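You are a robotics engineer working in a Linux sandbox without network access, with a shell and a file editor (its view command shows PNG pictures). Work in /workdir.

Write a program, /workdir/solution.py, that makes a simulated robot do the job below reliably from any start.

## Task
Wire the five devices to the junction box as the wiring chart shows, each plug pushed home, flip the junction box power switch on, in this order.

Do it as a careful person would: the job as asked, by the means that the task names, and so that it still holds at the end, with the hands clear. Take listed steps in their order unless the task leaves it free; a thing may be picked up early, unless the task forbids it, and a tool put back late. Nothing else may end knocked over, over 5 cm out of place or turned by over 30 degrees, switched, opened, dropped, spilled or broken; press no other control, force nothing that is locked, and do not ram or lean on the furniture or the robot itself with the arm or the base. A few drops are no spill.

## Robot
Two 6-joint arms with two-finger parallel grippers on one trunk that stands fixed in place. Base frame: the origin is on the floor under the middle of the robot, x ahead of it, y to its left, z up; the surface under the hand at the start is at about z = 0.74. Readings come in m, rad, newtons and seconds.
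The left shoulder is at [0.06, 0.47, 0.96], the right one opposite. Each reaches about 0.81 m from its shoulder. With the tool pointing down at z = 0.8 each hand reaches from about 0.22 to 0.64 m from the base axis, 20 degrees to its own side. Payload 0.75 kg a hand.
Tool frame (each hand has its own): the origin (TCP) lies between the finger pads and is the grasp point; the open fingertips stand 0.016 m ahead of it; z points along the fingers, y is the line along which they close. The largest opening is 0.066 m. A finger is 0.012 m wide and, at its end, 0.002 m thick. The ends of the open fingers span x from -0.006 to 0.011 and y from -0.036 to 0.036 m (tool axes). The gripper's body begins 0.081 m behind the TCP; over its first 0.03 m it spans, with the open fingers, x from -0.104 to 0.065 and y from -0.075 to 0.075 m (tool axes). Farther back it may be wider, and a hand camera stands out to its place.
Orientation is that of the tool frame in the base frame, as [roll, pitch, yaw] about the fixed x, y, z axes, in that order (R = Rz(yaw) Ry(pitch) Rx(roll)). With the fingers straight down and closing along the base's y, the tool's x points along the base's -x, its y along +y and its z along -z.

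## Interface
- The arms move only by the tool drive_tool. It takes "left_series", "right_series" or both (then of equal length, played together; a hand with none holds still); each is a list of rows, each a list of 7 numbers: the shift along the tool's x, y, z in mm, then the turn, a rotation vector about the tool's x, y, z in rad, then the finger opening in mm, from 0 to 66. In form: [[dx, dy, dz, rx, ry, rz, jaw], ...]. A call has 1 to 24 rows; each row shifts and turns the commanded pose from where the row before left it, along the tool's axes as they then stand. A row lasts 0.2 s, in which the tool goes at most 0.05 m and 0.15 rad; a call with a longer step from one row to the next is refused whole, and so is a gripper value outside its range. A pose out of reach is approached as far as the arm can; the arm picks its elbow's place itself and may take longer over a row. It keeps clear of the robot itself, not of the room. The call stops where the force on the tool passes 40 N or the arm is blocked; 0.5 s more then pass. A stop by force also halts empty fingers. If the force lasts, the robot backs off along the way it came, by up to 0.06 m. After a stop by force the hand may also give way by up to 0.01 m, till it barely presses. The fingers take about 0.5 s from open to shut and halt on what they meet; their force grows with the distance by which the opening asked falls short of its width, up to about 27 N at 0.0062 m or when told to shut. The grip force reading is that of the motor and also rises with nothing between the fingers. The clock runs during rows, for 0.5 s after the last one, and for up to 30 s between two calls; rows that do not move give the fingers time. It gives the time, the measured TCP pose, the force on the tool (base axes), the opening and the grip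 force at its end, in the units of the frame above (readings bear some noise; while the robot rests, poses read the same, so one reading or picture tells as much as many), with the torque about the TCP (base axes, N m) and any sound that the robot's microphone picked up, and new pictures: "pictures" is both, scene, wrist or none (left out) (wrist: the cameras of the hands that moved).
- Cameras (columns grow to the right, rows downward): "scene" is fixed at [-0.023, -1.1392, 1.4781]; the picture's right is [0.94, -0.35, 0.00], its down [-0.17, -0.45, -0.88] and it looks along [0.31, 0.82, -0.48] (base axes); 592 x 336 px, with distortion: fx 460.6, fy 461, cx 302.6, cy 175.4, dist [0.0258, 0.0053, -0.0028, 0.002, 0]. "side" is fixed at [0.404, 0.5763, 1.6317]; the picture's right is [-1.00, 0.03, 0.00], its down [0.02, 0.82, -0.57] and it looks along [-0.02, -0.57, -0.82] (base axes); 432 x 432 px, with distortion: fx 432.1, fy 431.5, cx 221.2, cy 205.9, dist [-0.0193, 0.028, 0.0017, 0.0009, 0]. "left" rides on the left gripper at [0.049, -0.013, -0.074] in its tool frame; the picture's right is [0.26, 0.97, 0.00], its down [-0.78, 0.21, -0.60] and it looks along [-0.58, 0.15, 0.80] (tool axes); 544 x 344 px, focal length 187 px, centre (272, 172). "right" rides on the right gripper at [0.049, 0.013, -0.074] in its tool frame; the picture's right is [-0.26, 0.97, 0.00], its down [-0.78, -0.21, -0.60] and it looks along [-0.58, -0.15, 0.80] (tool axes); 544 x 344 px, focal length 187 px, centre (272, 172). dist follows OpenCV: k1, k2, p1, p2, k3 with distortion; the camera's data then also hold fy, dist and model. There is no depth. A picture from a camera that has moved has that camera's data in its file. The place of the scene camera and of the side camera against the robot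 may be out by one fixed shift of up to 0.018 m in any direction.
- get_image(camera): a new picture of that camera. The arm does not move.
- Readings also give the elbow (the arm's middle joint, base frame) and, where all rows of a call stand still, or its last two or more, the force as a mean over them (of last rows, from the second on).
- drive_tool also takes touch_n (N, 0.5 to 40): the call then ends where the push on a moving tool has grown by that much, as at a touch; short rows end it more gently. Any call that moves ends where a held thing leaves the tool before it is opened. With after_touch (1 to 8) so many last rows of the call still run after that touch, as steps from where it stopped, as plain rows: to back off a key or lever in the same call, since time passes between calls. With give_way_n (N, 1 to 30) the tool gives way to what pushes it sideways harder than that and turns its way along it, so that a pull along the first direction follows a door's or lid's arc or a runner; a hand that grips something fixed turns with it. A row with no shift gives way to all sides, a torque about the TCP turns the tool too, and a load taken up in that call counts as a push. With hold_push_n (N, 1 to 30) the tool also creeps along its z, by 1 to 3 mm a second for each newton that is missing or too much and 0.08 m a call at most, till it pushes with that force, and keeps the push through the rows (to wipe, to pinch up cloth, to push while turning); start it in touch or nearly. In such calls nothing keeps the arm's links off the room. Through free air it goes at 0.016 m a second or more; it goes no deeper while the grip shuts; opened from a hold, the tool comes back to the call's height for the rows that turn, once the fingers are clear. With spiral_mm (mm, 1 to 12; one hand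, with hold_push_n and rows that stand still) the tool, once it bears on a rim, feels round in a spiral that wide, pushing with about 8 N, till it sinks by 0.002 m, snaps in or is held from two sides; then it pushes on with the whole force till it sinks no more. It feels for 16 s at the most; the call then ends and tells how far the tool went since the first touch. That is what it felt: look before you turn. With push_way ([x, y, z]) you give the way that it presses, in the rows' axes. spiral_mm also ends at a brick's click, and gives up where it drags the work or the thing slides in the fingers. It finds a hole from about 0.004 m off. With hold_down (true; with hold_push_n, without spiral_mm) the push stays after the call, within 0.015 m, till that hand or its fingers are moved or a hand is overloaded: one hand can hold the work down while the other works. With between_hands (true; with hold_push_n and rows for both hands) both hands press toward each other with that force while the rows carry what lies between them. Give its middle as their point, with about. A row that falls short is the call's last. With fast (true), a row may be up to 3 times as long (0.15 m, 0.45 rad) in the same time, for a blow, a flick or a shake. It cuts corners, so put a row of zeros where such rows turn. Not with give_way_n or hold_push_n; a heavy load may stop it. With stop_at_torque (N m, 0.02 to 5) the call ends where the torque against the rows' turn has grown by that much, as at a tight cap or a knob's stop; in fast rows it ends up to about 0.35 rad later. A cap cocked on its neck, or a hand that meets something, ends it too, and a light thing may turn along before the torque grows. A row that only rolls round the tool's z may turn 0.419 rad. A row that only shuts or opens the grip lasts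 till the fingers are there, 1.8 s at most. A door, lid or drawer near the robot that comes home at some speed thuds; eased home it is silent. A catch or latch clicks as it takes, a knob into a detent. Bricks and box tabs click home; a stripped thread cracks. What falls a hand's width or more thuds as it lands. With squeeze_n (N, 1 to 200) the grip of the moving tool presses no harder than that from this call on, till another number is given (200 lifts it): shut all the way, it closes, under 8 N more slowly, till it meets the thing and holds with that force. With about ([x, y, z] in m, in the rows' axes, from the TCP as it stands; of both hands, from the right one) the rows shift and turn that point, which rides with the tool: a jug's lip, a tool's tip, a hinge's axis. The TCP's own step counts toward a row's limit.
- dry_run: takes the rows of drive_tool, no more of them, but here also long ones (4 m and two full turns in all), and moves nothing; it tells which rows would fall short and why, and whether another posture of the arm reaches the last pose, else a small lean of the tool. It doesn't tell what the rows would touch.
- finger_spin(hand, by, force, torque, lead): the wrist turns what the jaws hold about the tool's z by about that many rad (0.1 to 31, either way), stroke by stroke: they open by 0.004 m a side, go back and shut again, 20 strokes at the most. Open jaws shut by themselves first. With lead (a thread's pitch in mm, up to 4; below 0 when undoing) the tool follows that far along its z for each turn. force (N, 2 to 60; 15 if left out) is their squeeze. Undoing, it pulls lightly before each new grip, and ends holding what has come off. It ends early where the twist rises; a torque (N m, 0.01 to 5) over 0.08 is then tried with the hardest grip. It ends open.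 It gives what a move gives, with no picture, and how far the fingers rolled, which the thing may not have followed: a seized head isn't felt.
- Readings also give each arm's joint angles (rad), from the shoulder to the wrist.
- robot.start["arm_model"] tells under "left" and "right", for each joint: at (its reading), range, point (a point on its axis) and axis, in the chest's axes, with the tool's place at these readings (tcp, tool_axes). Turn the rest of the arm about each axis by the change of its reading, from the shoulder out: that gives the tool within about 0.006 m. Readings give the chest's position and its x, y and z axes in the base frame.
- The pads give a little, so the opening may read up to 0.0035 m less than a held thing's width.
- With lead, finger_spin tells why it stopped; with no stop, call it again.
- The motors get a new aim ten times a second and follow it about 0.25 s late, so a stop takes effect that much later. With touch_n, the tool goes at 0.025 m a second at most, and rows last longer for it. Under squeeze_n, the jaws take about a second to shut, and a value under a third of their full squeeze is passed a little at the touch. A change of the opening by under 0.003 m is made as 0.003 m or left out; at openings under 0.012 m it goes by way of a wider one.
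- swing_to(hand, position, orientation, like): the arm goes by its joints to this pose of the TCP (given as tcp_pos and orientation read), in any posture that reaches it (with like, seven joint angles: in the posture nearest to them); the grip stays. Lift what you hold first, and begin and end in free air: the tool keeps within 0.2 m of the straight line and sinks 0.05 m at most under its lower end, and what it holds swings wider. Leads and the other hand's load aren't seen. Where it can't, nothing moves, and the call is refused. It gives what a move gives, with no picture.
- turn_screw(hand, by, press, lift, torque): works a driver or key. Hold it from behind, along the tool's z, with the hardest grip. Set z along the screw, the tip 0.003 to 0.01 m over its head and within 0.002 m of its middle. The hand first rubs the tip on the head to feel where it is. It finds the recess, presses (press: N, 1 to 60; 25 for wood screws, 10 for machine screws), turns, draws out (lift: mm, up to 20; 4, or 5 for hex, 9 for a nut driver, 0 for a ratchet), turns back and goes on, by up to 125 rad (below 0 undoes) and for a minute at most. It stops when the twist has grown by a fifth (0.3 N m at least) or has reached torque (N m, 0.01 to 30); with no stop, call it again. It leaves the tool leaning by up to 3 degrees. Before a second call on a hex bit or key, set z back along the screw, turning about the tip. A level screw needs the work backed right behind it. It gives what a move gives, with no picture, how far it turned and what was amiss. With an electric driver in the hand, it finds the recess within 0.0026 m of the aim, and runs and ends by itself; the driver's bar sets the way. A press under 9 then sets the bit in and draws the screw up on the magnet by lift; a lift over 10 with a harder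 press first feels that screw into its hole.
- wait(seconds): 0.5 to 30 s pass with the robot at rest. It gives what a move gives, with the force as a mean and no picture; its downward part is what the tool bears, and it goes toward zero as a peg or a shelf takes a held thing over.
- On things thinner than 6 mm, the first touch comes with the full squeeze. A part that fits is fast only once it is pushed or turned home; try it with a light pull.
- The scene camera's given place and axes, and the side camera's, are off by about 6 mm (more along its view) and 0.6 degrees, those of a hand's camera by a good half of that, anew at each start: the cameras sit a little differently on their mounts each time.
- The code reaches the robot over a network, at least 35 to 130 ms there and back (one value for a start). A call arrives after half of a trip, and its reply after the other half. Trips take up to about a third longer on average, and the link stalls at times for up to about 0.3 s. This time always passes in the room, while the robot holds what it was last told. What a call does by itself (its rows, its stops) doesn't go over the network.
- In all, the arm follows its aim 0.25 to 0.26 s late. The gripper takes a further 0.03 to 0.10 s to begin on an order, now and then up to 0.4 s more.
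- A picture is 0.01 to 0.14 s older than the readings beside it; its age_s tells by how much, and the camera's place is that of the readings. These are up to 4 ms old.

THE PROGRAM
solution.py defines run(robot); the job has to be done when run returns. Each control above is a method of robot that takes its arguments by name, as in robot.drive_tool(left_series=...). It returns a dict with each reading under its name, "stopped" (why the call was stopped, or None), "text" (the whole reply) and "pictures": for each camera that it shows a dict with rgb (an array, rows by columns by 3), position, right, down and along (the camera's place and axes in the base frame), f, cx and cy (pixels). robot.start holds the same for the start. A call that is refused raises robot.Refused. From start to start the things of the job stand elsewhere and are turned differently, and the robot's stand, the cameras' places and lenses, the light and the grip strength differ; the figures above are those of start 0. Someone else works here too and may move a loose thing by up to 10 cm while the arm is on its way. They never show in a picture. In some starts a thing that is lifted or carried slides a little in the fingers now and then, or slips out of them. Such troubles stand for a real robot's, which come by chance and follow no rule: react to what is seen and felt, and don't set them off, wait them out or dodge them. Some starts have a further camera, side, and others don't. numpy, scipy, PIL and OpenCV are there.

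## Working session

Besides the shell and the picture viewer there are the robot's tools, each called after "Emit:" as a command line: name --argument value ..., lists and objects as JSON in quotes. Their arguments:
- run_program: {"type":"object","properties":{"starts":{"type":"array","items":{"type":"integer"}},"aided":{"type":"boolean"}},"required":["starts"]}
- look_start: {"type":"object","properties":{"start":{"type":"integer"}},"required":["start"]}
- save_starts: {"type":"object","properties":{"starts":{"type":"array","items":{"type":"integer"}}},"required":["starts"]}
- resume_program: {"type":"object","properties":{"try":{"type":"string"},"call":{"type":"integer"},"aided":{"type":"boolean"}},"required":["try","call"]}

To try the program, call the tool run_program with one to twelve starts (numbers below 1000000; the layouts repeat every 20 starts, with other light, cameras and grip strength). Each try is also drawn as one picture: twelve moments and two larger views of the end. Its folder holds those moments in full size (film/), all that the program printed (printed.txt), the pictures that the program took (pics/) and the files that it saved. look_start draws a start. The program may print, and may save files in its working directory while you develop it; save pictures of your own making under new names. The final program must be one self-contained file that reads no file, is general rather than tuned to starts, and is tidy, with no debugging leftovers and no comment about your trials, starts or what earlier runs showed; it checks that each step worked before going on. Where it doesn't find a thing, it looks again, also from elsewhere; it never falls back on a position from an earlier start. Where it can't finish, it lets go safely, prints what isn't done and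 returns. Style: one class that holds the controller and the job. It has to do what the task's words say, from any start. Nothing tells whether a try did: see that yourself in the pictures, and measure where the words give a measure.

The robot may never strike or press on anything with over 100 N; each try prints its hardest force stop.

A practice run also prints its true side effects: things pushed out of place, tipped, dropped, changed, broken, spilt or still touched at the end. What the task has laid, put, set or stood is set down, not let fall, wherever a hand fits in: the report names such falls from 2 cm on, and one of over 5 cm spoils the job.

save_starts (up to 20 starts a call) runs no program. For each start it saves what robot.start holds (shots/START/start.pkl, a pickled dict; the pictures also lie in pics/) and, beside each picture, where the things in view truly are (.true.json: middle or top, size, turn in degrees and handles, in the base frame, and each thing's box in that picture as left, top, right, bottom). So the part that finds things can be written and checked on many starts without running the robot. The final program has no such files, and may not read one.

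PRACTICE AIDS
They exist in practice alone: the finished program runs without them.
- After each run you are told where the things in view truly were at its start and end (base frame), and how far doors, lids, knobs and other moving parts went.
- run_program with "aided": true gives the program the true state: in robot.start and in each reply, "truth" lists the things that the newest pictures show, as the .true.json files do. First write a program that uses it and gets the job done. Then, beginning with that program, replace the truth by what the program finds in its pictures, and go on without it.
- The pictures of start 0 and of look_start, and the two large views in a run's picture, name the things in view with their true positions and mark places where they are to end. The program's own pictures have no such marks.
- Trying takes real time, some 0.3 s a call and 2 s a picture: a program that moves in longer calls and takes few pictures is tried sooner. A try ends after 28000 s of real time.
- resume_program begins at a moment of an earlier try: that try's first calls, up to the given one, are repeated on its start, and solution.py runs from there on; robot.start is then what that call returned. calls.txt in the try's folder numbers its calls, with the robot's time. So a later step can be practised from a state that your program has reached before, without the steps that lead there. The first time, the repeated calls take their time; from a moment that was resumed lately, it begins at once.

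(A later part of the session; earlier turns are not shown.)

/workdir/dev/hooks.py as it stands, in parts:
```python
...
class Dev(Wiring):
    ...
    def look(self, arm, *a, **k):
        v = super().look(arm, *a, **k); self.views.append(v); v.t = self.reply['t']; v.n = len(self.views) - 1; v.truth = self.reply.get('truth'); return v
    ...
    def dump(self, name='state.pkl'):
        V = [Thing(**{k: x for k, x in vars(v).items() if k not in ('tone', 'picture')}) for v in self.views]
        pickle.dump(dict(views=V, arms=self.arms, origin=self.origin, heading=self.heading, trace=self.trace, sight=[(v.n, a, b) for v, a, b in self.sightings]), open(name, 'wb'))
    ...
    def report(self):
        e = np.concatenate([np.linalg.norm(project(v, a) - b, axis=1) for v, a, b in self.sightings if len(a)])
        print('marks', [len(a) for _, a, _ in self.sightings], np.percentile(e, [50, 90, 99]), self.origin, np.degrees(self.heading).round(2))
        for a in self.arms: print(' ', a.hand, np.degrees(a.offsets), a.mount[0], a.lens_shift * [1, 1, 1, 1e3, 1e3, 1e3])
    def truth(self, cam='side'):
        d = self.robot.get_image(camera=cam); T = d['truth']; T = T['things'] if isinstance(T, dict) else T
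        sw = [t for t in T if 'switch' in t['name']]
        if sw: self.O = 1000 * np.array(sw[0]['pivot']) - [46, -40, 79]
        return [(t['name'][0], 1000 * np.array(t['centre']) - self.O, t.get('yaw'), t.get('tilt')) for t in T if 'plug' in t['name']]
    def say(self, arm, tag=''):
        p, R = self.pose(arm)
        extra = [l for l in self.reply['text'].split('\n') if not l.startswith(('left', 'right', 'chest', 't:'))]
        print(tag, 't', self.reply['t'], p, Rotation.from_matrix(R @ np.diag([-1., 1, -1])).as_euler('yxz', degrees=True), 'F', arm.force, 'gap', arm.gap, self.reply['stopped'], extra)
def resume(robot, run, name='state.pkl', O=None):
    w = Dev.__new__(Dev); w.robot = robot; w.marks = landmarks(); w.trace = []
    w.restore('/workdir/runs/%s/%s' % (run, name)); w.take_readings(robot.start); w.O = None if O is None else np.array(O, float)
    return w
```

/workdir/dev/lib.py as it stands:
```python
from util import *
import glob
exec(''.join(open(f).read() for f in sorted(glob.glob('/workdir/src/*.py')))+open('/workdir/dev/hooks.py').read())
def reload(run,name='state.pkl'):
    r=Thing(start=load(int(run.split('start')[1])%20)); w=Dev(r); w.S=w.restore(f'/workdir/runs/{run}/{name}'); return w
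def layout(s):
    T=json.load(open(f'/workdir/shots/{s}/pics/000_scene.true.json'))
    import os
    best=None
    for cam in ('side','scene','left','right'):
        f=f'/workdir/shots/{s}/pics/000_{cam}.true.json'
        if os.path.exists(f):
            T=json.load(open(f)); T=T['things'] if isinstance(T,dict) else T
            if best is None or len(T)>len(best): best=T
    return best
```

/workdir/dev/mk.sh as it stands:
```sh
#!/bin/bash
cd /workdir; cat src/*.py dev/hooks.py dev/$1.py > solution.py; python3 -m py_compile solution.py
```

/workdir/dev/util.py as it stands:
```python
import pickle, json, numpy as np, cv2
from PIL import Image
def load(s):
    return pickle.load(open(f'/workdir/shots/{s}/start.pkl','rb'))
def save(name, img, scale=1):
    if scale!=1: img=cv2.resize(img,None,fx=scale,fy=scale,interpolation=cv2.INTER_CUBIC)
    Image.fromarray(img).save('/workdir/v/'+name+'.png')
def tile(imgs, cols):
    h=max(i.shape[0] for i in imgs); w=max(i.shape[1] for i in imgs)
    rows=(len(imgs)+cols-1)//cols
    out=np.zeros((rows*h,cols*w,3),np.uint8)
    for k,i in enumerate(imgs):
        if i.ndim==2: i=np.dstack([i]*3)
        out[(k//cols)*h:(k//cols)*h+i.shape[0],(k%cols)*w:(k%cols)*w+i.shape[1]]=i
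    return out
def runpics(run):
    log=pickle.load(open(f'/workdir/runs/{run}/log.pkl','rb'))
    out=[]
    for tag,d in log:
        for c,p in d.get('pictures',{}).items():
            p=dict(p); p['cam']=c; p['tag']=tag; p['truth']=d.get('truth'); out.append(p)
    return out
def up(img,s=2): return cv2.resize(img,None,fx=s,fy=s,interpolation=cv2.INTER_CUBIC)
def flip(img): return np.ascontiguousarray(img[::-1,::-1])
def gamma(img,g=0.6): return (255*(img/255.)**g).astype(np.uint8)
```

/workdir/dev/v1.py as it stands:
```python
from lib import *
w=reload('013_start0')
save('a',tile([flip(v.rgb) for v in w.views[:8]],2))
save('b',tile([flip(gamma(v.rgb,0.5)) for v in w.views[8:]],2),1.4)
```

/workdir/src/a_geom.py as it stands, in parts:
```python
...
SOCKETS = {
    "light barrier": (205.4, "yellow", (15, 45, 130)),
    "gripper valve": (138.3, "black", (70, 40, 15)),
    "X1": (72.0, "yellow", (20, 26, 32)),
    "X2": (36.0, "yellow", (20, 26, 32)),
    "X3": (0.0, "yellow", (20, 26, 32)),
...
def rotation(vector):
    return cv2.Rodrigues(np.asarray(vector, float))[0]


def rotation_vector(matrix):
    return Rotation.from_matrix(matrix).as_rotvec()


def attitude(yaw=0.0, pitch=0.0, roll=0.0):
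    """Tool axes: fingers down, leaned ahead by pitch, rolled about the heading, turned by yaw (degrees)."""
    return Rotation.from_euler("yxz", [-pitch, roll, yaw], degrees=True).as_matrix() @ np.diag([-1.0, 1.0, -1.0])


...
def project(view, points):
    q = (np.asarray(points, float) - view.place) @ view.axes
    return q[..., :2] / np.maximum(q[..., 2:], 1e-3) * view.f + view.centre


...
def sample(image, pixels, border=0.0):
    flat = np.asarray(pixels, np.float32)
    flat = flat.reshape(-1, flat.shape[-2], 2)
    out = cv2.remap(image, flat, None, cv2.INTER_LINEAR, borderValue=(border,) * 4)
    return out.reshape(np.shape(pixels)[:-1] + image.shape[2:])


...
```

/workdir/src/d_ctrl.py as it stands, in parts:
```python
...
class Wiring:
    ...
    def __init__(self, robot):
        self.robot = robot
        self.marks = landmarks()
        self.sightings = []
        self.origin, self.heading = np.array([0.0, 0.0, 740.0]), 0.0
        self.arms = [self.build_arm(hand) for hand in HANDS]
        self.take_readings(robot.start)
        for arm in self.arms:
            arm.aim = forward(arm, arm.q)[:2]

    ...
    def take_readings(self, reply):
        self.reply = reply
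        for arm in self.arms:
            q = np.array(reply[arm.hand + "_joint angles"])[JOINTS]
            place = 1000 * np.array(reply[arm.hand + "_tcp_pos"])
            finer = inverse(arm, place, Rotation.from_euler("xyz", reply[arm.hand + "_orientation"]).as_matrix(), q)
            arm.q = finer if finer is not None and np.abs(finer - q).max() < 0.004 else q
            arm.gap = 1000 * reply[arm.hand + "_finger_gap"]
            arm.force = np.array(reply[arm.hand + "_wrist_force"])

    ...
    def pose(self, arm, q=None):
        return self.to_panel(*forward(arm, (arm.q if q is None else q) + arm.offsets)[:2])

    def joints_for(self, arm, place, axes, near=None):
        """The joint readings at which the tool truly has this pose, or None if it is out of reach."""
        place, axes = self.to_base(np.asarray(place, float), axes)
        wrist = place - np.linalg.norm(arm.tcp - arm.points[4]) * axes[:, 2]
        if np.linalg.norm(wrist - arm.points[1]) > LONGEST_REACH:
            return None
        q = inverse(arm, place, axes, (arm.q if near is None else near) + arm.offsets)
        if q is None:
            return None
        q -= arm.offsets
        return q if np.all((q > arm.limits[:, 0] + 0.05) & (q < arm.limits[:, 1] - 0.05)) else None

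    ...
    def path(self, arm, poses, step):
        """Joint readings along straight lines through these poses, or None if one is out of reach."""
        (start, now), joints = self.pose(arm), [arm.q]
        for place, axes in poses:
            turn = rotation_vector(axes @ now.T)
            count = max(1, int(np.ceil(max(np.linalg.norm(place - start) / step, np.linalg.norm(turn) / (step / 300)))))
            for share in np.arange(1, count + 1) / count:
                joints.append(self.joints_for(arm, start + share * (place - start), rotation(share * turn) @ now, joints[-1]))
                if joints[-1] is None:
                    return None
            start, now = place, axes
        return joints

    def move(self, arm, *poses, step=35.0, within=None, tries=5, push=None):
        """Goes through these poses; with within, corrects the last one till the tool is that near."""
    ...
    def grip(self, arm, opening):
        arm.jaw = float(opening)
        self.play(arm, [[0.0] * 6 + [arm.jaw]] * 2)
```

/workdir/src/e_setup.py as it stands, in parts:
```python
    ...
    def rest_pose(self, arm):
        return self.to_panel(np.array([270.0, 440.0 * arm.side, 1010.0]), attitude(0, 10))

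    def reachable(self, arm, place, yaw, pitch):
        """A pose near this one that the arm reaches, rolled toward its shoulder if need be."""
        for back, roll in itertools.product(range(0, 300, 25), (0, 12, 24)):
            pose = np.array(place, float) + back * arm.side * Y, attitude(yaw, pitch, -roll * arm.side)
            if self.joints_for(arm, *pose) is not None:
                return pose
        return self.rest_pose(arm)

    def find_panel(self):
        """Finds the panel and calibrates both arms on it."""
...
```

View /workdir/v/a.png

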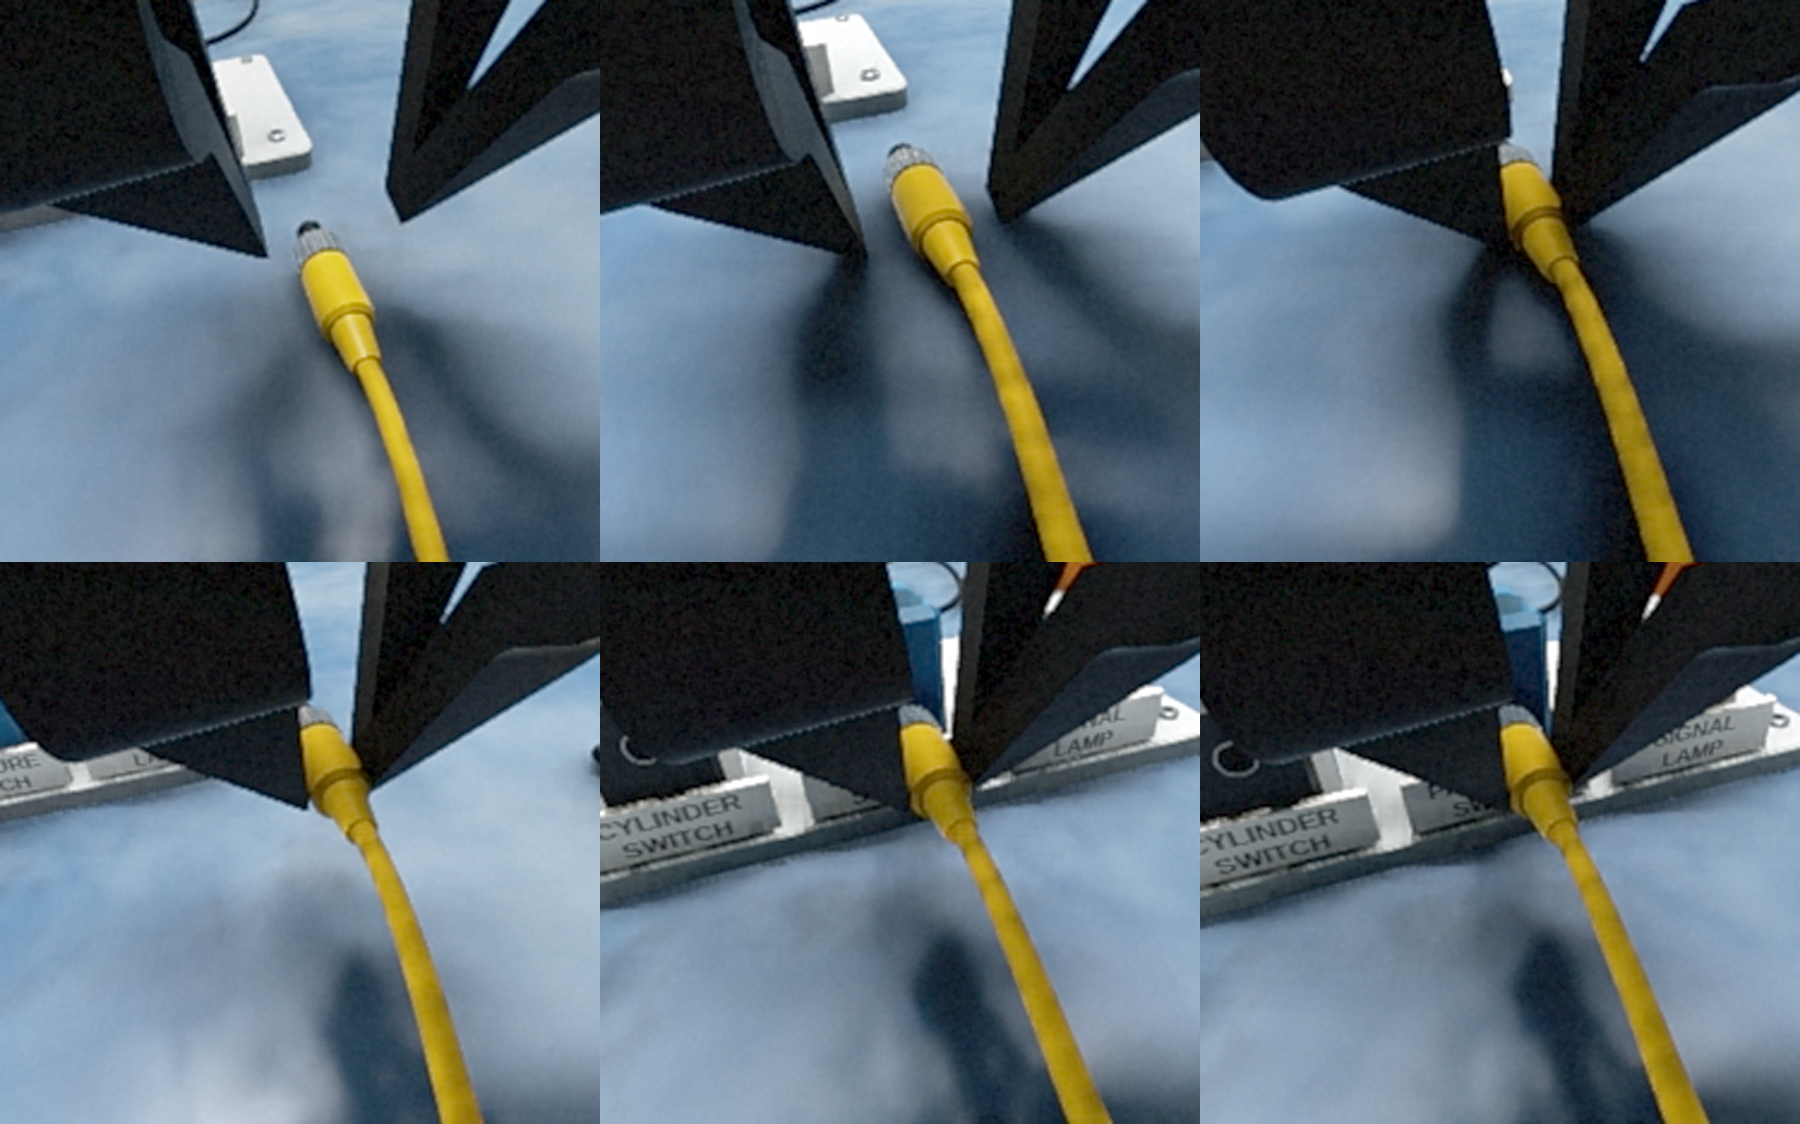

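View /workdir/v/b.png

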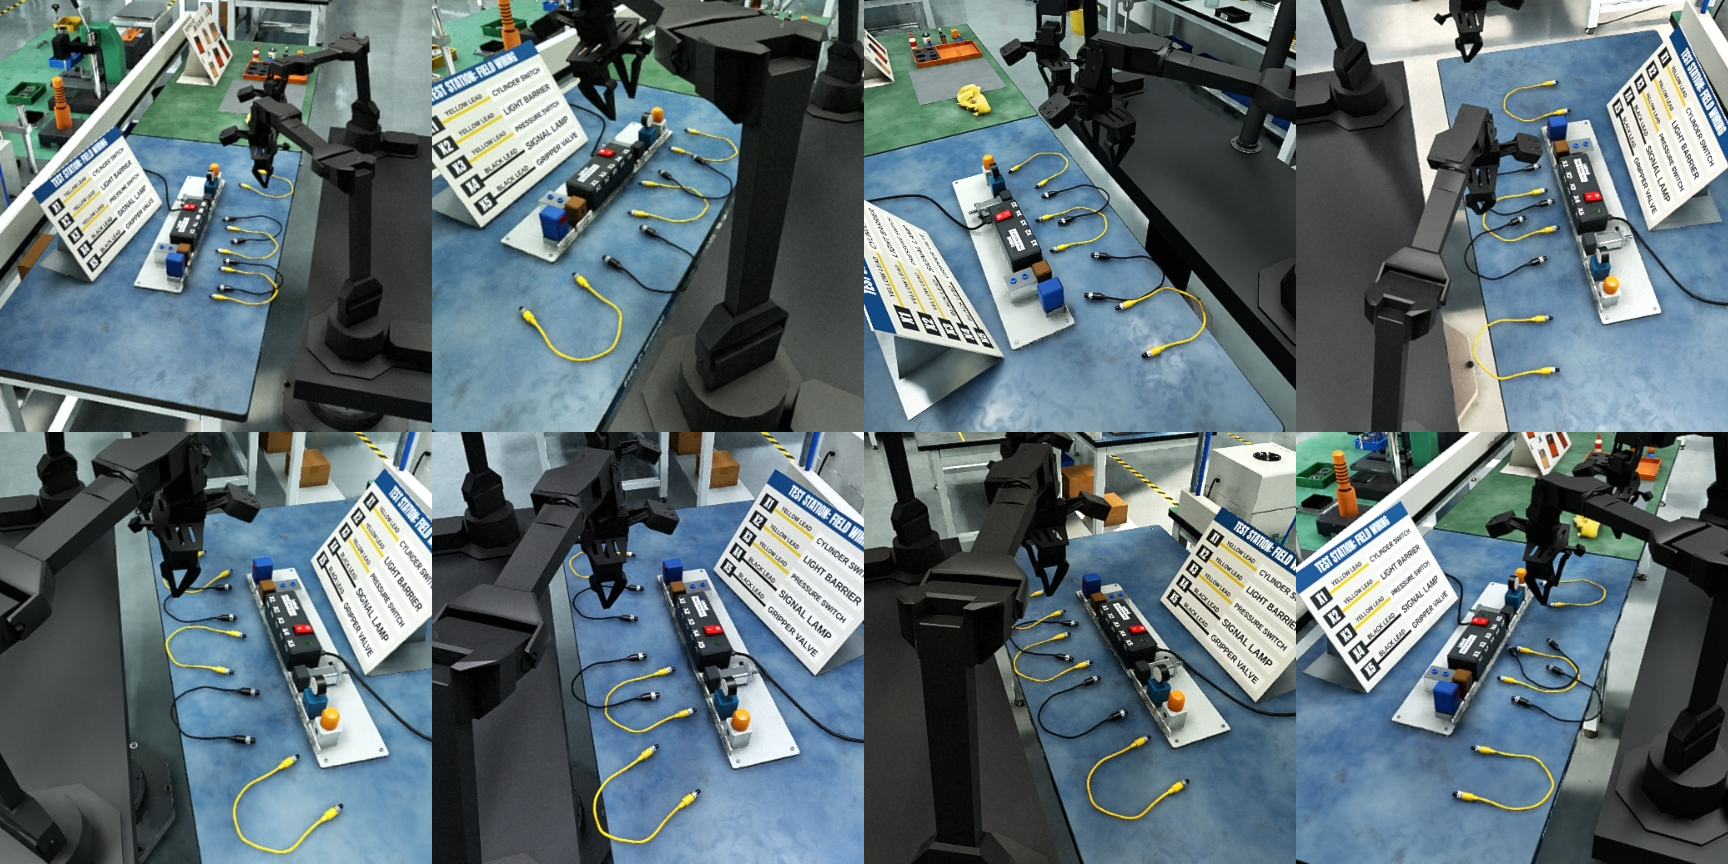

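```bash
cd /workdir; sed -i 's/        for place, axes in poses:\n            turn/XX/' src/d_ctrl.py; python3 - <<'EOF'
s=open('/workdir/src/d_ctrl.py').read()
s=s.replace('''        for place, axes in poses:
            turn = rotation_vector(axes @ now.T)''','''        for place, axes in poses:
            place, turn = np.asarray(place, float), rotation_vector(axes @ now.T)''')
open('/workdir/src/d_ctrl.py','w').write(s)
EOF
dev/mk.sh e12; rm v/a.png v/b.png
```

```text
(no output)
```

Emit:
resume_program --try "011_start0" --call 34

```text
start 0: the program ran to its end; ended at 71 s after 27 calls; force stops 0; side effects: none; picture: runs/014_start0/film.png
truly, at the start (base frame, m): yellow lead middle [0.315, 0.275, 0.743]; yellow plug middle [0.381, 0.366, 0.747], turned -67.0 degrees; yellow plug middle [0.426, 0.26, 0.747], turned -67.0 degrees; black lead middle [0.304, -0.065, 0.745]; black plug middle [0.415, -0.05, 0.748], turned -113.0 degrees; black plug middle [0.375, -0.151, 0.748], turned -110.0 degrees; yellow lead middle [0.304, -0.424, 0.743]; yellow plug middle [0.399, -0.363, 0.747], turned -88.0 degrees; yellow plug middle [0.402, -0.479, 0.747], turned -88.0 degrees; black lead middle [0.239, 0.057, 0.744]; black plug middle [0.348, 0.089, 0.748], turned -106.0 degrees; black plug middle [0.317, -0.026, 0.749], turned -105.0 degrees; yellow lead middle [0.297, -0.05, 0.743]; yellow plug middle [0.382, 0.02, 0.747], turned -83.0 degrees; yellow plug middle [0.404, -0.095, 0.747], turned -84.0 degrees; junction box power switch middle [0.516, -0.09, 0.819], turned to -7.0 degrees (shut -7.0, open 7.0)
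truly, at the end (base frame, m): yellow lead middle [0.315, 0.275, 0.743]; yellow plug middle [0.381, 0.366, 0.747], turned -67.0 degrees; yellow plug middle [0.426, 0.26, 0.747], turned -67.0 degrees; black lead middle [0.304, -0.065, 0.745]; black plug middle [0.415, -0.05, 0.748], turned -113.0 degrees; black plug middle [0.375, -0.151, 0.748], turned -110.0 degrees; yellow lead middle [0.304, -0.424, 0.743]; yellow plug middle [0.399, -0.363, 0.747], turned -88.0 degrees; yellow plug middle [0.402, -0.479, 0.747], turned -88.0 degrees; black lead middle [0.239, 0.057, 0.744]; black plug middle [0.348, 0.089, 0.748], turned -106.0 degrees; black plug middle [0.317, -0.026, 0.749], turned -105.0 degrees; yellow lead middle [0.297, -0.05, 0.743]; yellow plug middle [0.382, 0.02, 0.747], turned -83.0 degrees; yellow plug middle [0.404, -0.095, 0.747], turned -84.0 degrees; junction box power switch middle [0.516, -0.09, 0.819], turned to -7.0 degrees (shut -7.0, open 7.0)
truly, parts that move: junction box power switch turns from -7 (shut) to 7 (open) degrees: -7 at the start, -7 to -7 on the way, -7 at the end
left 480 True
 t 38.5 [-113.76  530.9   169.57] [14.84 -0.12 -0.28] F [-2.1 -0.2  0.2] gap 65.9 None []
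left 330 True
 t 40.1 [-112.88  381.42  170.21] [14.9   0.01 -0.16] F [-1.4  0.9 -0.5] gap 65.9 None []
left 180 True
 t 41.7 [-110.61  231.87  170.59] [14.91  0.18 -0.08] F [-1.3  1.9  0.3] gap 65.9 None []
left 60 True
 t 43.1 [-112.1   111.69  171.9 ] [15.28  0.38 -0.1 ] F [-2.5  2.9  0.2] gap 65.9 None []
right -440 True
 t 47.4 [-110.31 -388.72  170.85] [14.76 -0.13  0.08] F [-2.8  1.1 -0.6] gap 65.9 None []
right -300 True
 t 48.8 [-111.58 -250.92  172.86] [14.9  -0.08  0.09] F [-2.1 -0.9  0. ] gap 65.9 None []
right -160 True
 t 50.4 [-110.88 -112.87  169.1 ] [15.27  0.06  0.25] F [-2.1 -1.9 -0.1] gap 65.9 None []
right -20 True
 t 52.1 [-111.2    32.94  169.18] [15.07 -0.14 -0.18] F [-3.9 -4.7 -0.9] gap 65.9 None []
True
True
True
True
True
```

```bash
cd /workdir/dev; sed -i 's/013_start0/014_start0/' v1.py; python3 v1.py
```

```text
(no output)
```

View /workdir/v/a.png

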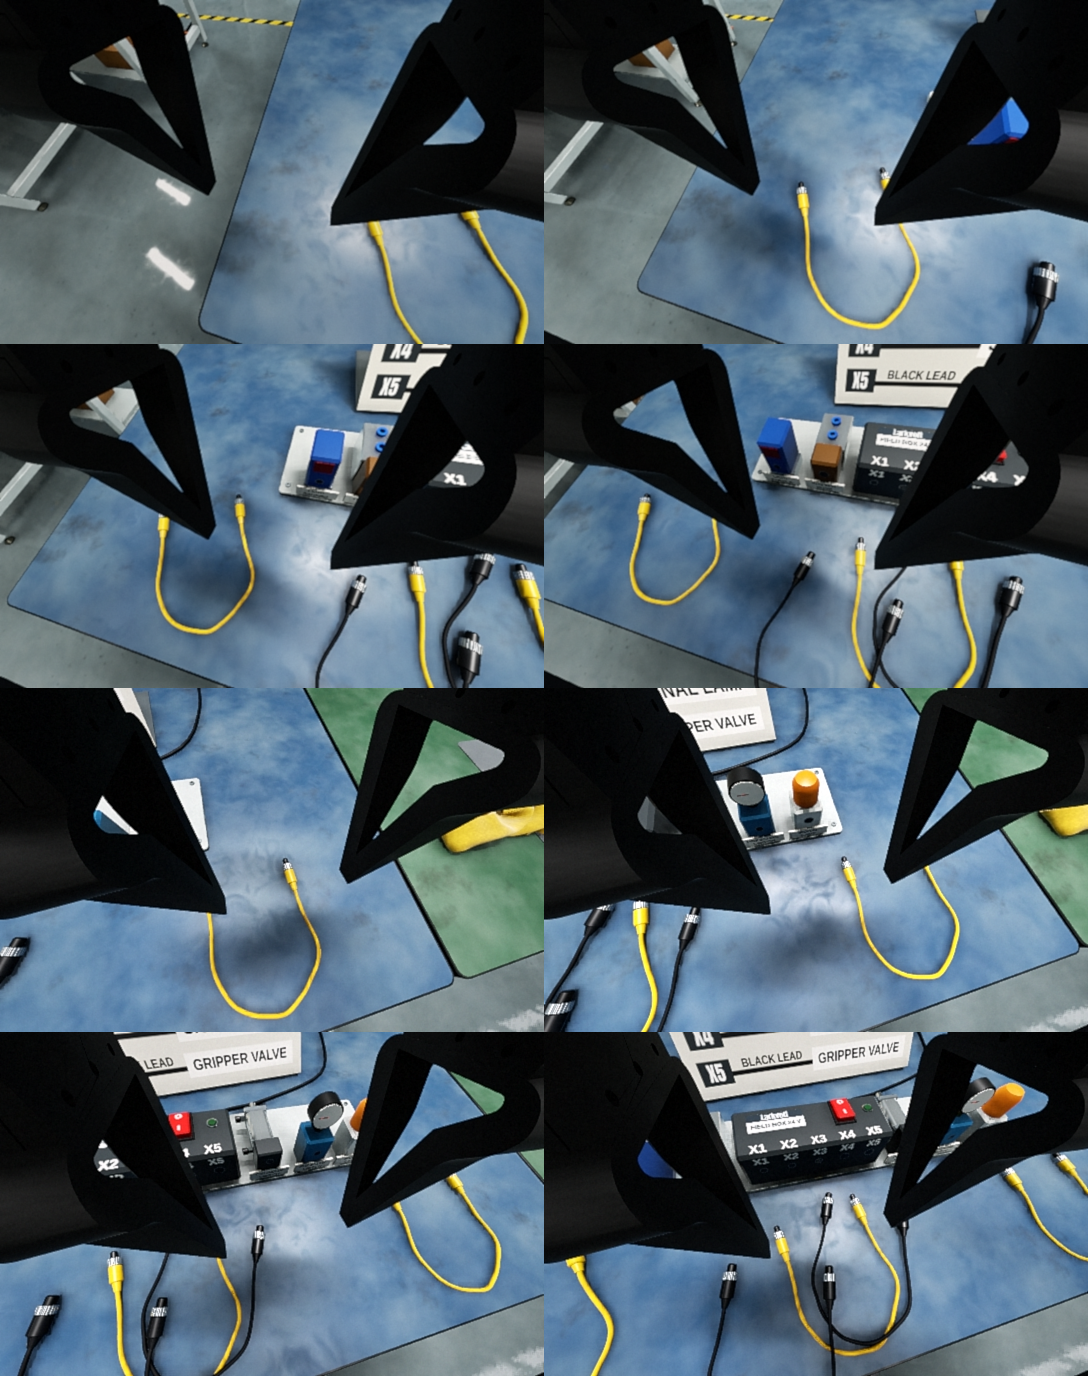

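View /workdir/v/b.png

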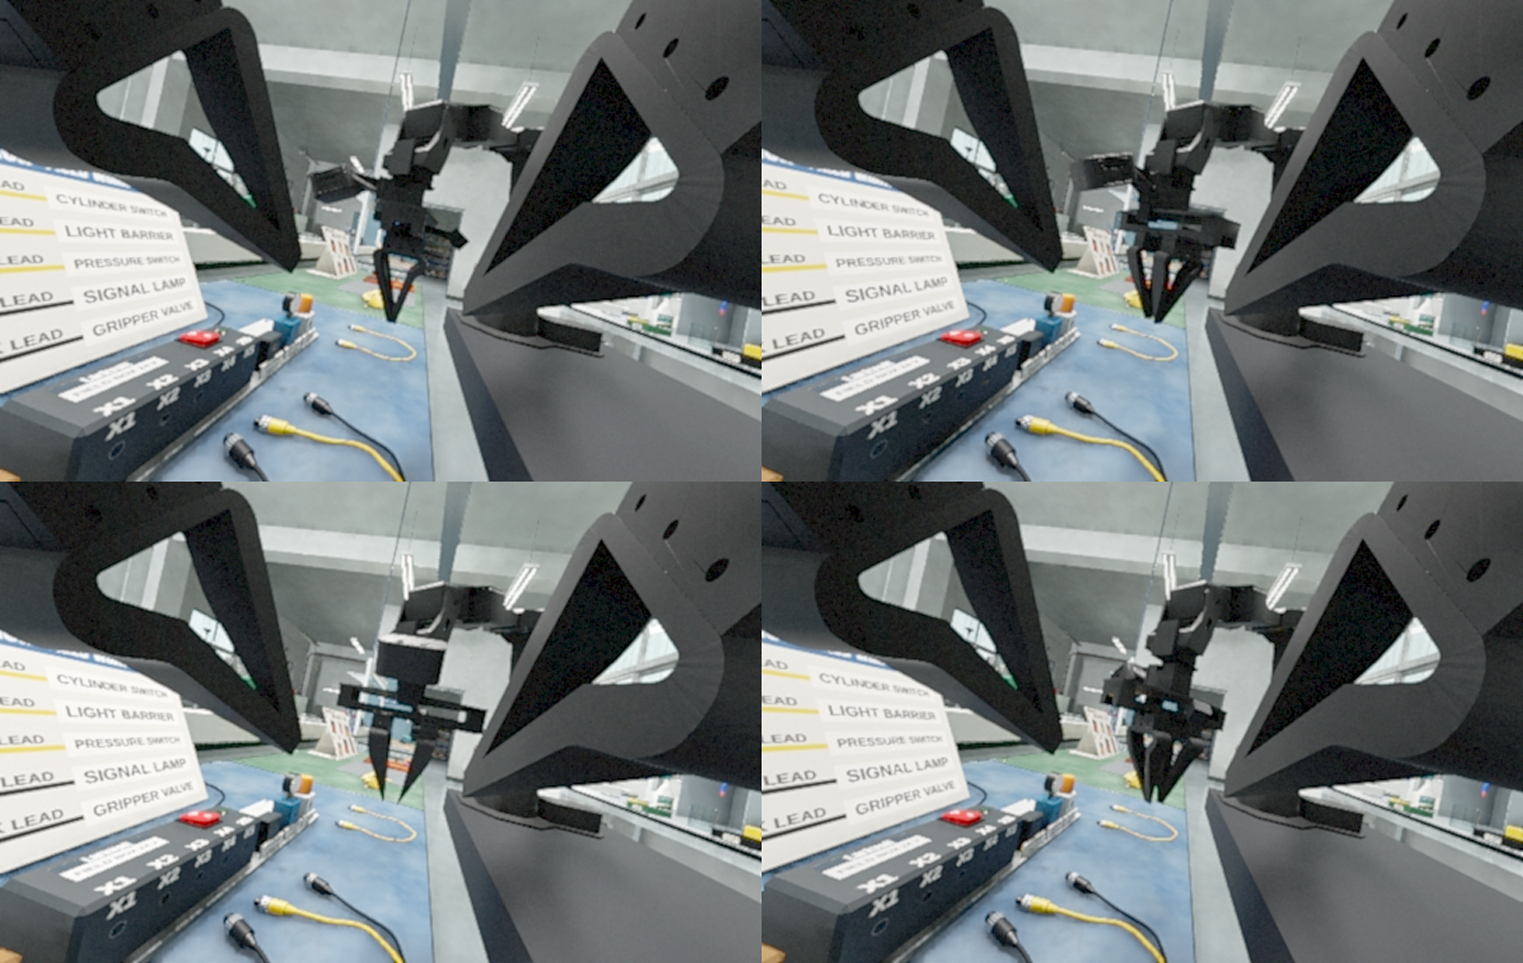

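```bash
cd /workdir/dev; cat > v2.py <<'EOF'
from lib import *
w=reload('014_start0'); out=[]
for v,ax in ((w.views[8],0),(w.views[10],1)):
    p,R=v.other; s=3
    z,u=np.mgrid[-160:30:1/s,-120:100:1/s]
    P=p+u[...,None]*R[:,ax]+z[...,None]*R[:,2]
    im=gamma(sample(v.rgb,project(v,P)),0.5).copy()
    for k in range(-160,30,20): cv2.line(im,(0,(k+160)*s),(im.shape[1],(k+160)*s),(255,0,0) if k==0 else (0,160,0),1); cv2.putText(im,str(k),(2,(k+160)*s-2),0,0.4,(255,255,0))
    for k in range(-120,100,20): cv2.line(im,((k+120)*s,0),((k+120)*s,im.shape[0]),(255,0,0) if k==0 else (0,160,0),1); cv2.putText(im,str(k),((k+120)*s+2,im.shape[0]-4),0,0.4,(255,255,0))
    out.append(im); print(v.ogap,R.T@(v.place-p))
save('a',tile(out,2))
EOF
python3 v2.py
```

```text
14.7 [ 18.   280.24 -62.22]
14.7 [-279.68   18.75  -63.14]
```

View /workdir/v/a.png

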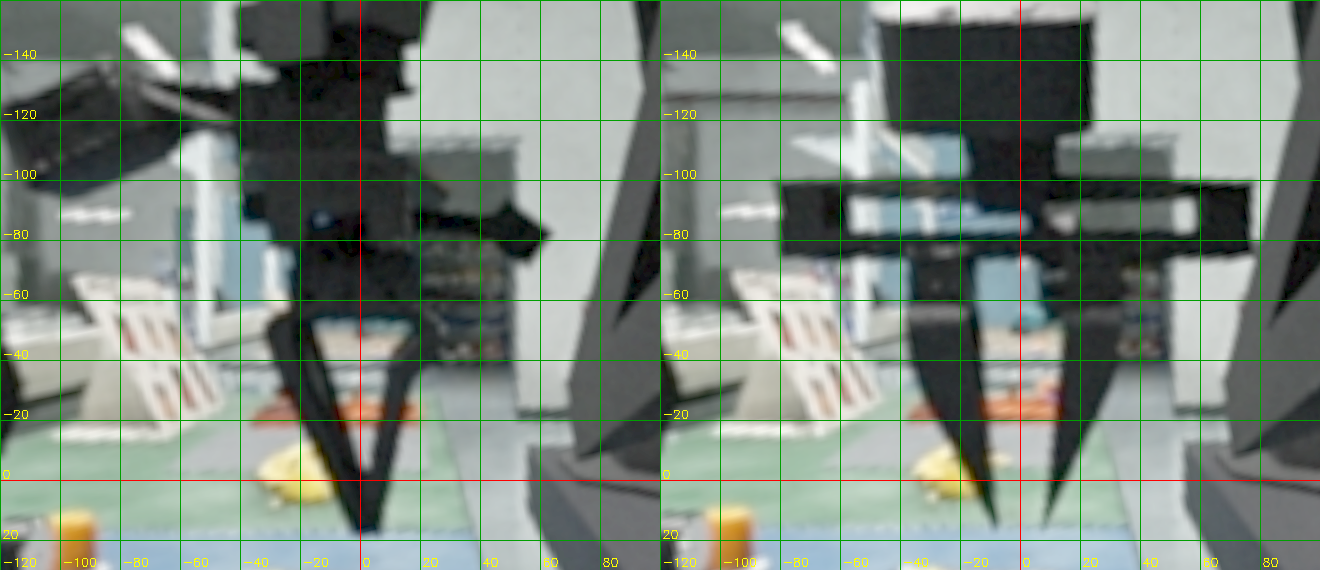

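```bash
cd /workdir; sed -i 's/^STIFFNESS = .*/STIFFNESS = np.array([82.0, 250.0, 250.0, 52.0, 130.0, 20.0])  # N m a rad/' src/d_ctrl.py
python3 - <<'EOF'
s=open('/workdir/src/d_ctrl.py').read()
s=s.replace('''        self.reply = reply
''','''        self.reply = reply
        self.snapped |= "snap" in reply["text"].partition("heard:")[2]
''')
s=s.replace("        self.sightings = []\n","        self.sightings, self.snapped = [], False\n")
s=s.replace("        return q if np.all((q > arm.limits[:, 0] + 0.05) & (q < arm.limits[:, 1] - 0.05)) else None","        return q if q[4] > 0.15 and np.all((q > arm.limits[:, 0] + 0.05) & (q < arm.limits[:, 1] - 0.05)) else None")
open('/workdir/src/d_ctrl.py','w').write(s)
s=open('/workdir/dev/hooks.py').read()
s=s.replace("w.trace = []\n    w.restore","w.trace = []; w.snapped = False\n    w.restore")
open('/workdir/dev/hooks.py','w').write(s)
EOF
cat > dev/e13.py <<'EOF'
def heading_of(h): return np.array([np.cos(np.radians(h)), np.sin(np.radians(h)), 0])
def plugs(w):
    T = w.truth('scene'); assert len(T) == 10, len(T)
    return [Thing(kind=t[0], place=t[1], h=(t[2] + 90 + 180) % 360 - 180, tilt=t[3], n=i) for i, t in enumerate(T)]
def grasp_pose(p, pitch):
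    c = p.place - 6.5 * heading_of(p.h); c[2] = 19.0 + max(0, p.place[2] - 8); return c, attitude(p.h, pitch)
def socket_pose(hold, y, gap, roll, z=46):
    F = rotation(np.radians(roll) * X); R = F @ hold[1].T
    return np.array([-24 - gap, y, z]) - R @ hold[0], R
def pick(w, arm, p, pitch):
    for o in w.arms:
        if o is not arm and np.linalg.norm(w.pose(o)[0] - w.rest_pose(o)[0]) > 30: w.move(o, w.rest_pose(o))
    c, R = grasp_pose(p, pitch); arm.jaw = 28
    here, Rh = w.pose(arm)
    ok = w.move(arm, (np.r_[here[:2], max(here[2], 110)], Rh), (np.r_[c[:2], 110], R), (c + 25 * Z, R)); 
    ok &= w.move(arm, (c + 8 * Z, R), (c, R), step=8); w.grip(arm, 0); w.say(arm, '  shut %s' % ok)
    q = plugs(w)[p.n]; t, R = w.pose(arm)
    F = rotation(np.radians(q.h) * Z) @ rotation(np.radians(q.tilt - 90) * -Y)
    off = R.T @ (q.place - t); off[1] = 0
    F = attitude(0, pitch).T @ rotation(np.radians(q.tilt - 90) * -Y)
    print('  hold', off, q.place, q.h, q.tilt)
    return off, F
def run(robot):
    w = Dev(robot)
    print(w.find_panel()); w.report(); w.dump('calib.pkl'); print('calibrated at', w.reply['t'])
    P = plugs(w); leads = sorted([sorted(P[i:i + 2], key=lambda p: -p.place[1]) for i in range(0, 10, 2)], key=lambda l: -l[0].place[1] - l[1].place[1])
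    Ys = [l for l in leads if l[0].kind == 'y']; Bs = [l for l in leads if l[0].kind == 'b']
    plan = [(Ys[1], ('X1', 'cylinder switch')), (Bs[0], ('gripper valve', 'X5')), (Bs[1], ('X4', 'signal lamp')), (Ys[0], ('light barrier', 'X2')), (Ys[2], ('X3', 'pressure switch'))]
    for lead, names in plan:
        for p, name in zip(lead, names):
            y = SOCKETS[name][0]
            for attempt in range(2):
                p = plugs(w)[p.n]; opts = []
                for arm, pitch, roll in itertools.product(w.arms, (20, 25, 15, 10), (0, 8, 15)):
                    c, R = grasp_pose(p, pitch); roll *= -arm.side
                    if w.joints_for(arm, c, R) is not None and w.joints_for(arm, c + 90 * Z, R) is not None:
                        can = all(w.joints_for(arm, np.array([-20 - g, y, 58]), attitude(0, pitch, roll)) is not None for g in (-4, 60))
                        opts.append((not can, abs(roll) + abs(pitch - 20), arm.hand, arm, pitch, roll))
                cannot, _, _, arm, pitch, roll = min(opts, key=lambda o: o[:3])
                print(name, 't', w.reply['t'], p, arm.hand, pitch, roll, 'STAGE' * cannot)
                hold = pick(w, arm, p, pitch); t, R = w.pose(arm)
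                w.move(arm, (t + 54 * Z, R), step=15)
                if not cannot: break
                ys = -w.origin[1] - 20 * arm.side
                w.move(arm, socket_pose(hold, ys, 90, 0, 60), socket_pose(hold, ys, 90, 0, 12), step=15); w.move(arm, socket_pose(hold, ys, 90, 0, 7), step=5); w.grip(arm, 28)
                t, R = w.pose(arm); w.move(arm, (t + 90 * Z, R))
            w.move(arm, socket_pose(hold, y, 50, roll, 60), socket_pose(hold, y, 16, roll, 60), socket_pose(hold, y, 14, roll), step=15); w.say(arm, '  carried'); n = len(w.trace)
            w.move(arm, socket_pose(hold, y, 4, roll), step=5, within=0.9); q = plugs(w)[p.n]; print('  near', len(w.trace) - n, q.place - [0, y, 46], q.h, q.tilt); w.look(arm)
            w.snapped = False; log = []
            for f in (0, 5, 10, 15, 20, 25, 30, 35):
                t, R = w.pose(arm); gap = -24 - (t + R @ hold[0])[0]
                w.move(arm, socket_pose(hold, y, gap - 2 if f else -1, roll), step=5, push=f * X); t, R = w.pose(arm)
                log.append('%d:%s F%s' % (f, (t + R @ hold[0] - [-24, y, 46]).round(1), arm.force.round()))
                if w.snapped or w.reply['stopped']: break
            print('  ', ' '.join(log), 'SNAP' * w.snapped, w.reply['stopped'])
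            w.move(arm, w.pose(arm)); w.grip(arm, 22); t, R = w.pose(arm); w.move(arm, (t - 60 * R[:, 2], R)); q = plugs(w)[p.n]; print('  end', q.place - [0, y, 46], q.h, q.tilt)
            w.move(arm, w.reachable(arm, (-110, y, 170), 0, -10)); w.look(arm)
    for arm in w.arms: w.move(arm, w.rest_pose(arm))
    w.dump()
EOF
dev/mk.sh e13
```

```text
(no output)
```

Emit:
run_program --starts '[0]' --aided true

```text
start 0: the program ran to its end; ended at 315 s after 282 calls; force stops 3, the hardest at 59 N; side effects: none; picture: runs/015_start0/film.png
truly, at the start (base frame, m): yellow lead middle [0.315, 0.275, 0.743]; yellow plug middle [0.381, 0.366, 0.747], turned -67.0 degrees; yellow plug middle [0.426, 0.26, 0.747], turned -67.0 degrees; black lead middle [0.304, -0.065, 0.745]; black plug middle [0.415, -0.05, 0.748], turned -113.0 degrees; black plug middle [0.375, -0.151, 0.748], turned -110.0 degrees; yellow lead middle [0.304, -0.424, 0.743]; yellow plug middle [0.399, -0.363, 0.747], turned -88.0 degrees; yellow plug middle [0.402, -0.479, 0.747], turned -88.0 degrees; black lead middle [0.239, 0.057, 0.744]; black plug middle [0.348, 0.089, 0.748], turned -106.0 degrees; black plug middle [0.317, -0.026, 0.749], turned -105.0 degrees; yellow lead middle [0.297, -0.05, 0.743]; yellow plug middle [0.382, 0.02, 0.747], turned -83.0 degrees; yellow plug middle [0.404, -0.095, 0.747], turned -84.0 degrees; junction box power switch middle [0.516, -0.09, 0.819], turned to -7.0 degrees (shut -7.0, open 7.0)
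truly, at the end (base frame, m): yellow lead middle [0.402, 0.04, 0.775]; yellow plug middle [0.456, 0.155, 0.786], turned -89.0 degrees; yellow plug middle [0.456, -0.014, 0.786], turned -90.0 degrees; black lead middle [0.307, -0.18, 0.745]; black plug middle [0.397, -0.187, 0.748], turned -141.0 degrees; black plug middle [0.379, -0.261, 0.748], turned -105.0 degrees; yellow lead middle [0.343, -0.136, 0.769]; yellow plug middle [0.428, -0.045, 0.754], turned -90.0 degrees; yellow plug middle [0.43, -0.238, 0.747], turned -117.0 degrees; black lead middle [0.373, -0.015, 0.782]; black plug middle [0.456, 0.088, 0.786], turned -90.0 degrees; black plug middle [0.456, -0.122, 0.786], turned -90.0 degrees; yellow lead middle [0.293, -0.213, 0.747]; yellow plug middle [0.368, -0.125, 0.747], turned -130.0 degrees; yellow plug middle [0.387, -0.306, 0.75], turned -79.0 degrees; junction box power switch middle [0.516, -0.09, 0.819], turned to -7.0 degrees (shut -7.0, open 7.0)
truly, parts that move: junction box power switch turns from -7 (shut) to 7 (open) degrees: -7 at the start, -7 to -7 on the way, -7 at the end
2] F[-11.   1.  -1.] 15:[ 4.6  0.8 -0.4] F[-13.  -0.  -2.] 20:[ 6.3  1.1 -0.4] F[-14.  -2.  -3.] 25:[ 9.5  1.1 -0.6] F[-23.  -1.  -1.] SNAP None
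  end [-14.   -0.4   0. ] 0.0 90
X2 t 216.3 namespace(kind='y', place=array([-53., 268.,   7.]), h=84.0, tilt=90, n=1) left 20 0 
  shut True t 222.9 [-51.96 259.53  23.98] [-19.68  -0.75  84.37] F [-3.5  2.2  7.1] gap 12.0 None ['stops so far: 4, the hardest at 59 N']
  hold [-2.31  0.   18.86] [-51. 268.   7.] 85.0 90
  carried t 232.2 [-45.66  38.57  63.94] [-20.06  -0.03   0.19] F [-3.1  3.8  0.5] gap 12.0 None ['stops so far: 4, the hardest at 59 N']
  near 4 [-27.   0.   0.] 1.0 91
   0:[ 0.2 -1.1  0.1] F[-4.  6.  1.] 5:[ 1.8 -0.6 -0.2] F[-8.  5.  0.] 10:[ 3.5 -0.1 -0.2] F[-8. -4. -0.] 15:[4.9 0.6 0.4] F[-17.   6.   1.] 20:[9.8 1.2 0.7] F[-22.   5.   0.] SNAP None
  end [-14.   0.   0.] 0.0 90
X3 t 244.9 namespace(kind='y', place=array([ -71., -313.,    7.]), h=2.0, tilt=90, n=4) right 20 0 
  shut True t 253.6 [ -69.5  -311.24   25.57] [-21.44   0.57   2.11] F [-0.4 -0.6  0.4] gap 12.0 None ['stops so far: 4, the hardest at 59 N']
  hold [ 8.17  0.   16.74] [ -71. -311.    7.] 3.0 90
  carried t 261.1 [-32.54   2.88  74.71] [-21.16   0.39   0.06] F [-2.8 -2.5  0. ] gap 12.0 None ['stops so far: 4, the hardest at 59 N']
  near 5 [-24.   1.   5.] 1.0 90
   0:[-0.7  2.7  4.6] F[-4. -4.  0.] 5:[-0.9  3.4  3.6] F[-7. -3.  1.] 10:[-0.7  3.6  3.5] F[-12.   1.   2.] 15:[-0.6  3.8  3.5] F[-17.  -1.   0.] 20:[0.8 3.7 4.9] F[-22.  -3.   0.] 25:[4.  2.1 6.6] F[-0. -1. -1.]  stopped in row 2 (right hand): the arm was blocked; the commanded pose is now the measured one
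  end [-44.   5. -32.] 9.0 63
pressure switch t 278.1 namespace(kind='y', place=array([-121., -271.,    8.]), h=-74.0, tilt=87, n=5) right 20 0 
  shut True t 284.2 [-121.02 -257.82   20.91] [-18.99   1.6  -73.82] F [-1.1 -1.1  7.4] gap 12.200000000000001 None ['stops so far: 5, the hardest at 59 N']
  hold [-2.27  0.   13.38] [-119. -264.    9.] -74.0 86
  carried t 292.9 [ -46.74 -198.73   61.57] [-24.84   1.38   0.34] F [-1.  -0.5  0. ] gap 12.200000000000001 None ['stops so far: 5, the hardest at 59 N']
  near 5 [-26.    4.4   4. ] 0.0 92
   0:[-0.5  3.8  3.2] F[-3. -0.  1.] 5:[0.3 3.7 3.7] F[-8. -0.  2.] 10:[0.2 3.9 3.4] F[-17.  -3.   4.] 15:[0.3 3.7 3.3] F[-21.  -1.   4.] 20:[0.4 3.6 3.3] F[-25.  -1.   2.] 25:[1.7 4.3 3.9] F[-33.  -2.   2.] 30:[2.1 4.2 3.9] F[-31.  -3.   3.] 35:[3.7 4.2 4.1] F[-35.  -2.   0.]  None
  end [-40.   17.4 -39. ] -27.0 90
```

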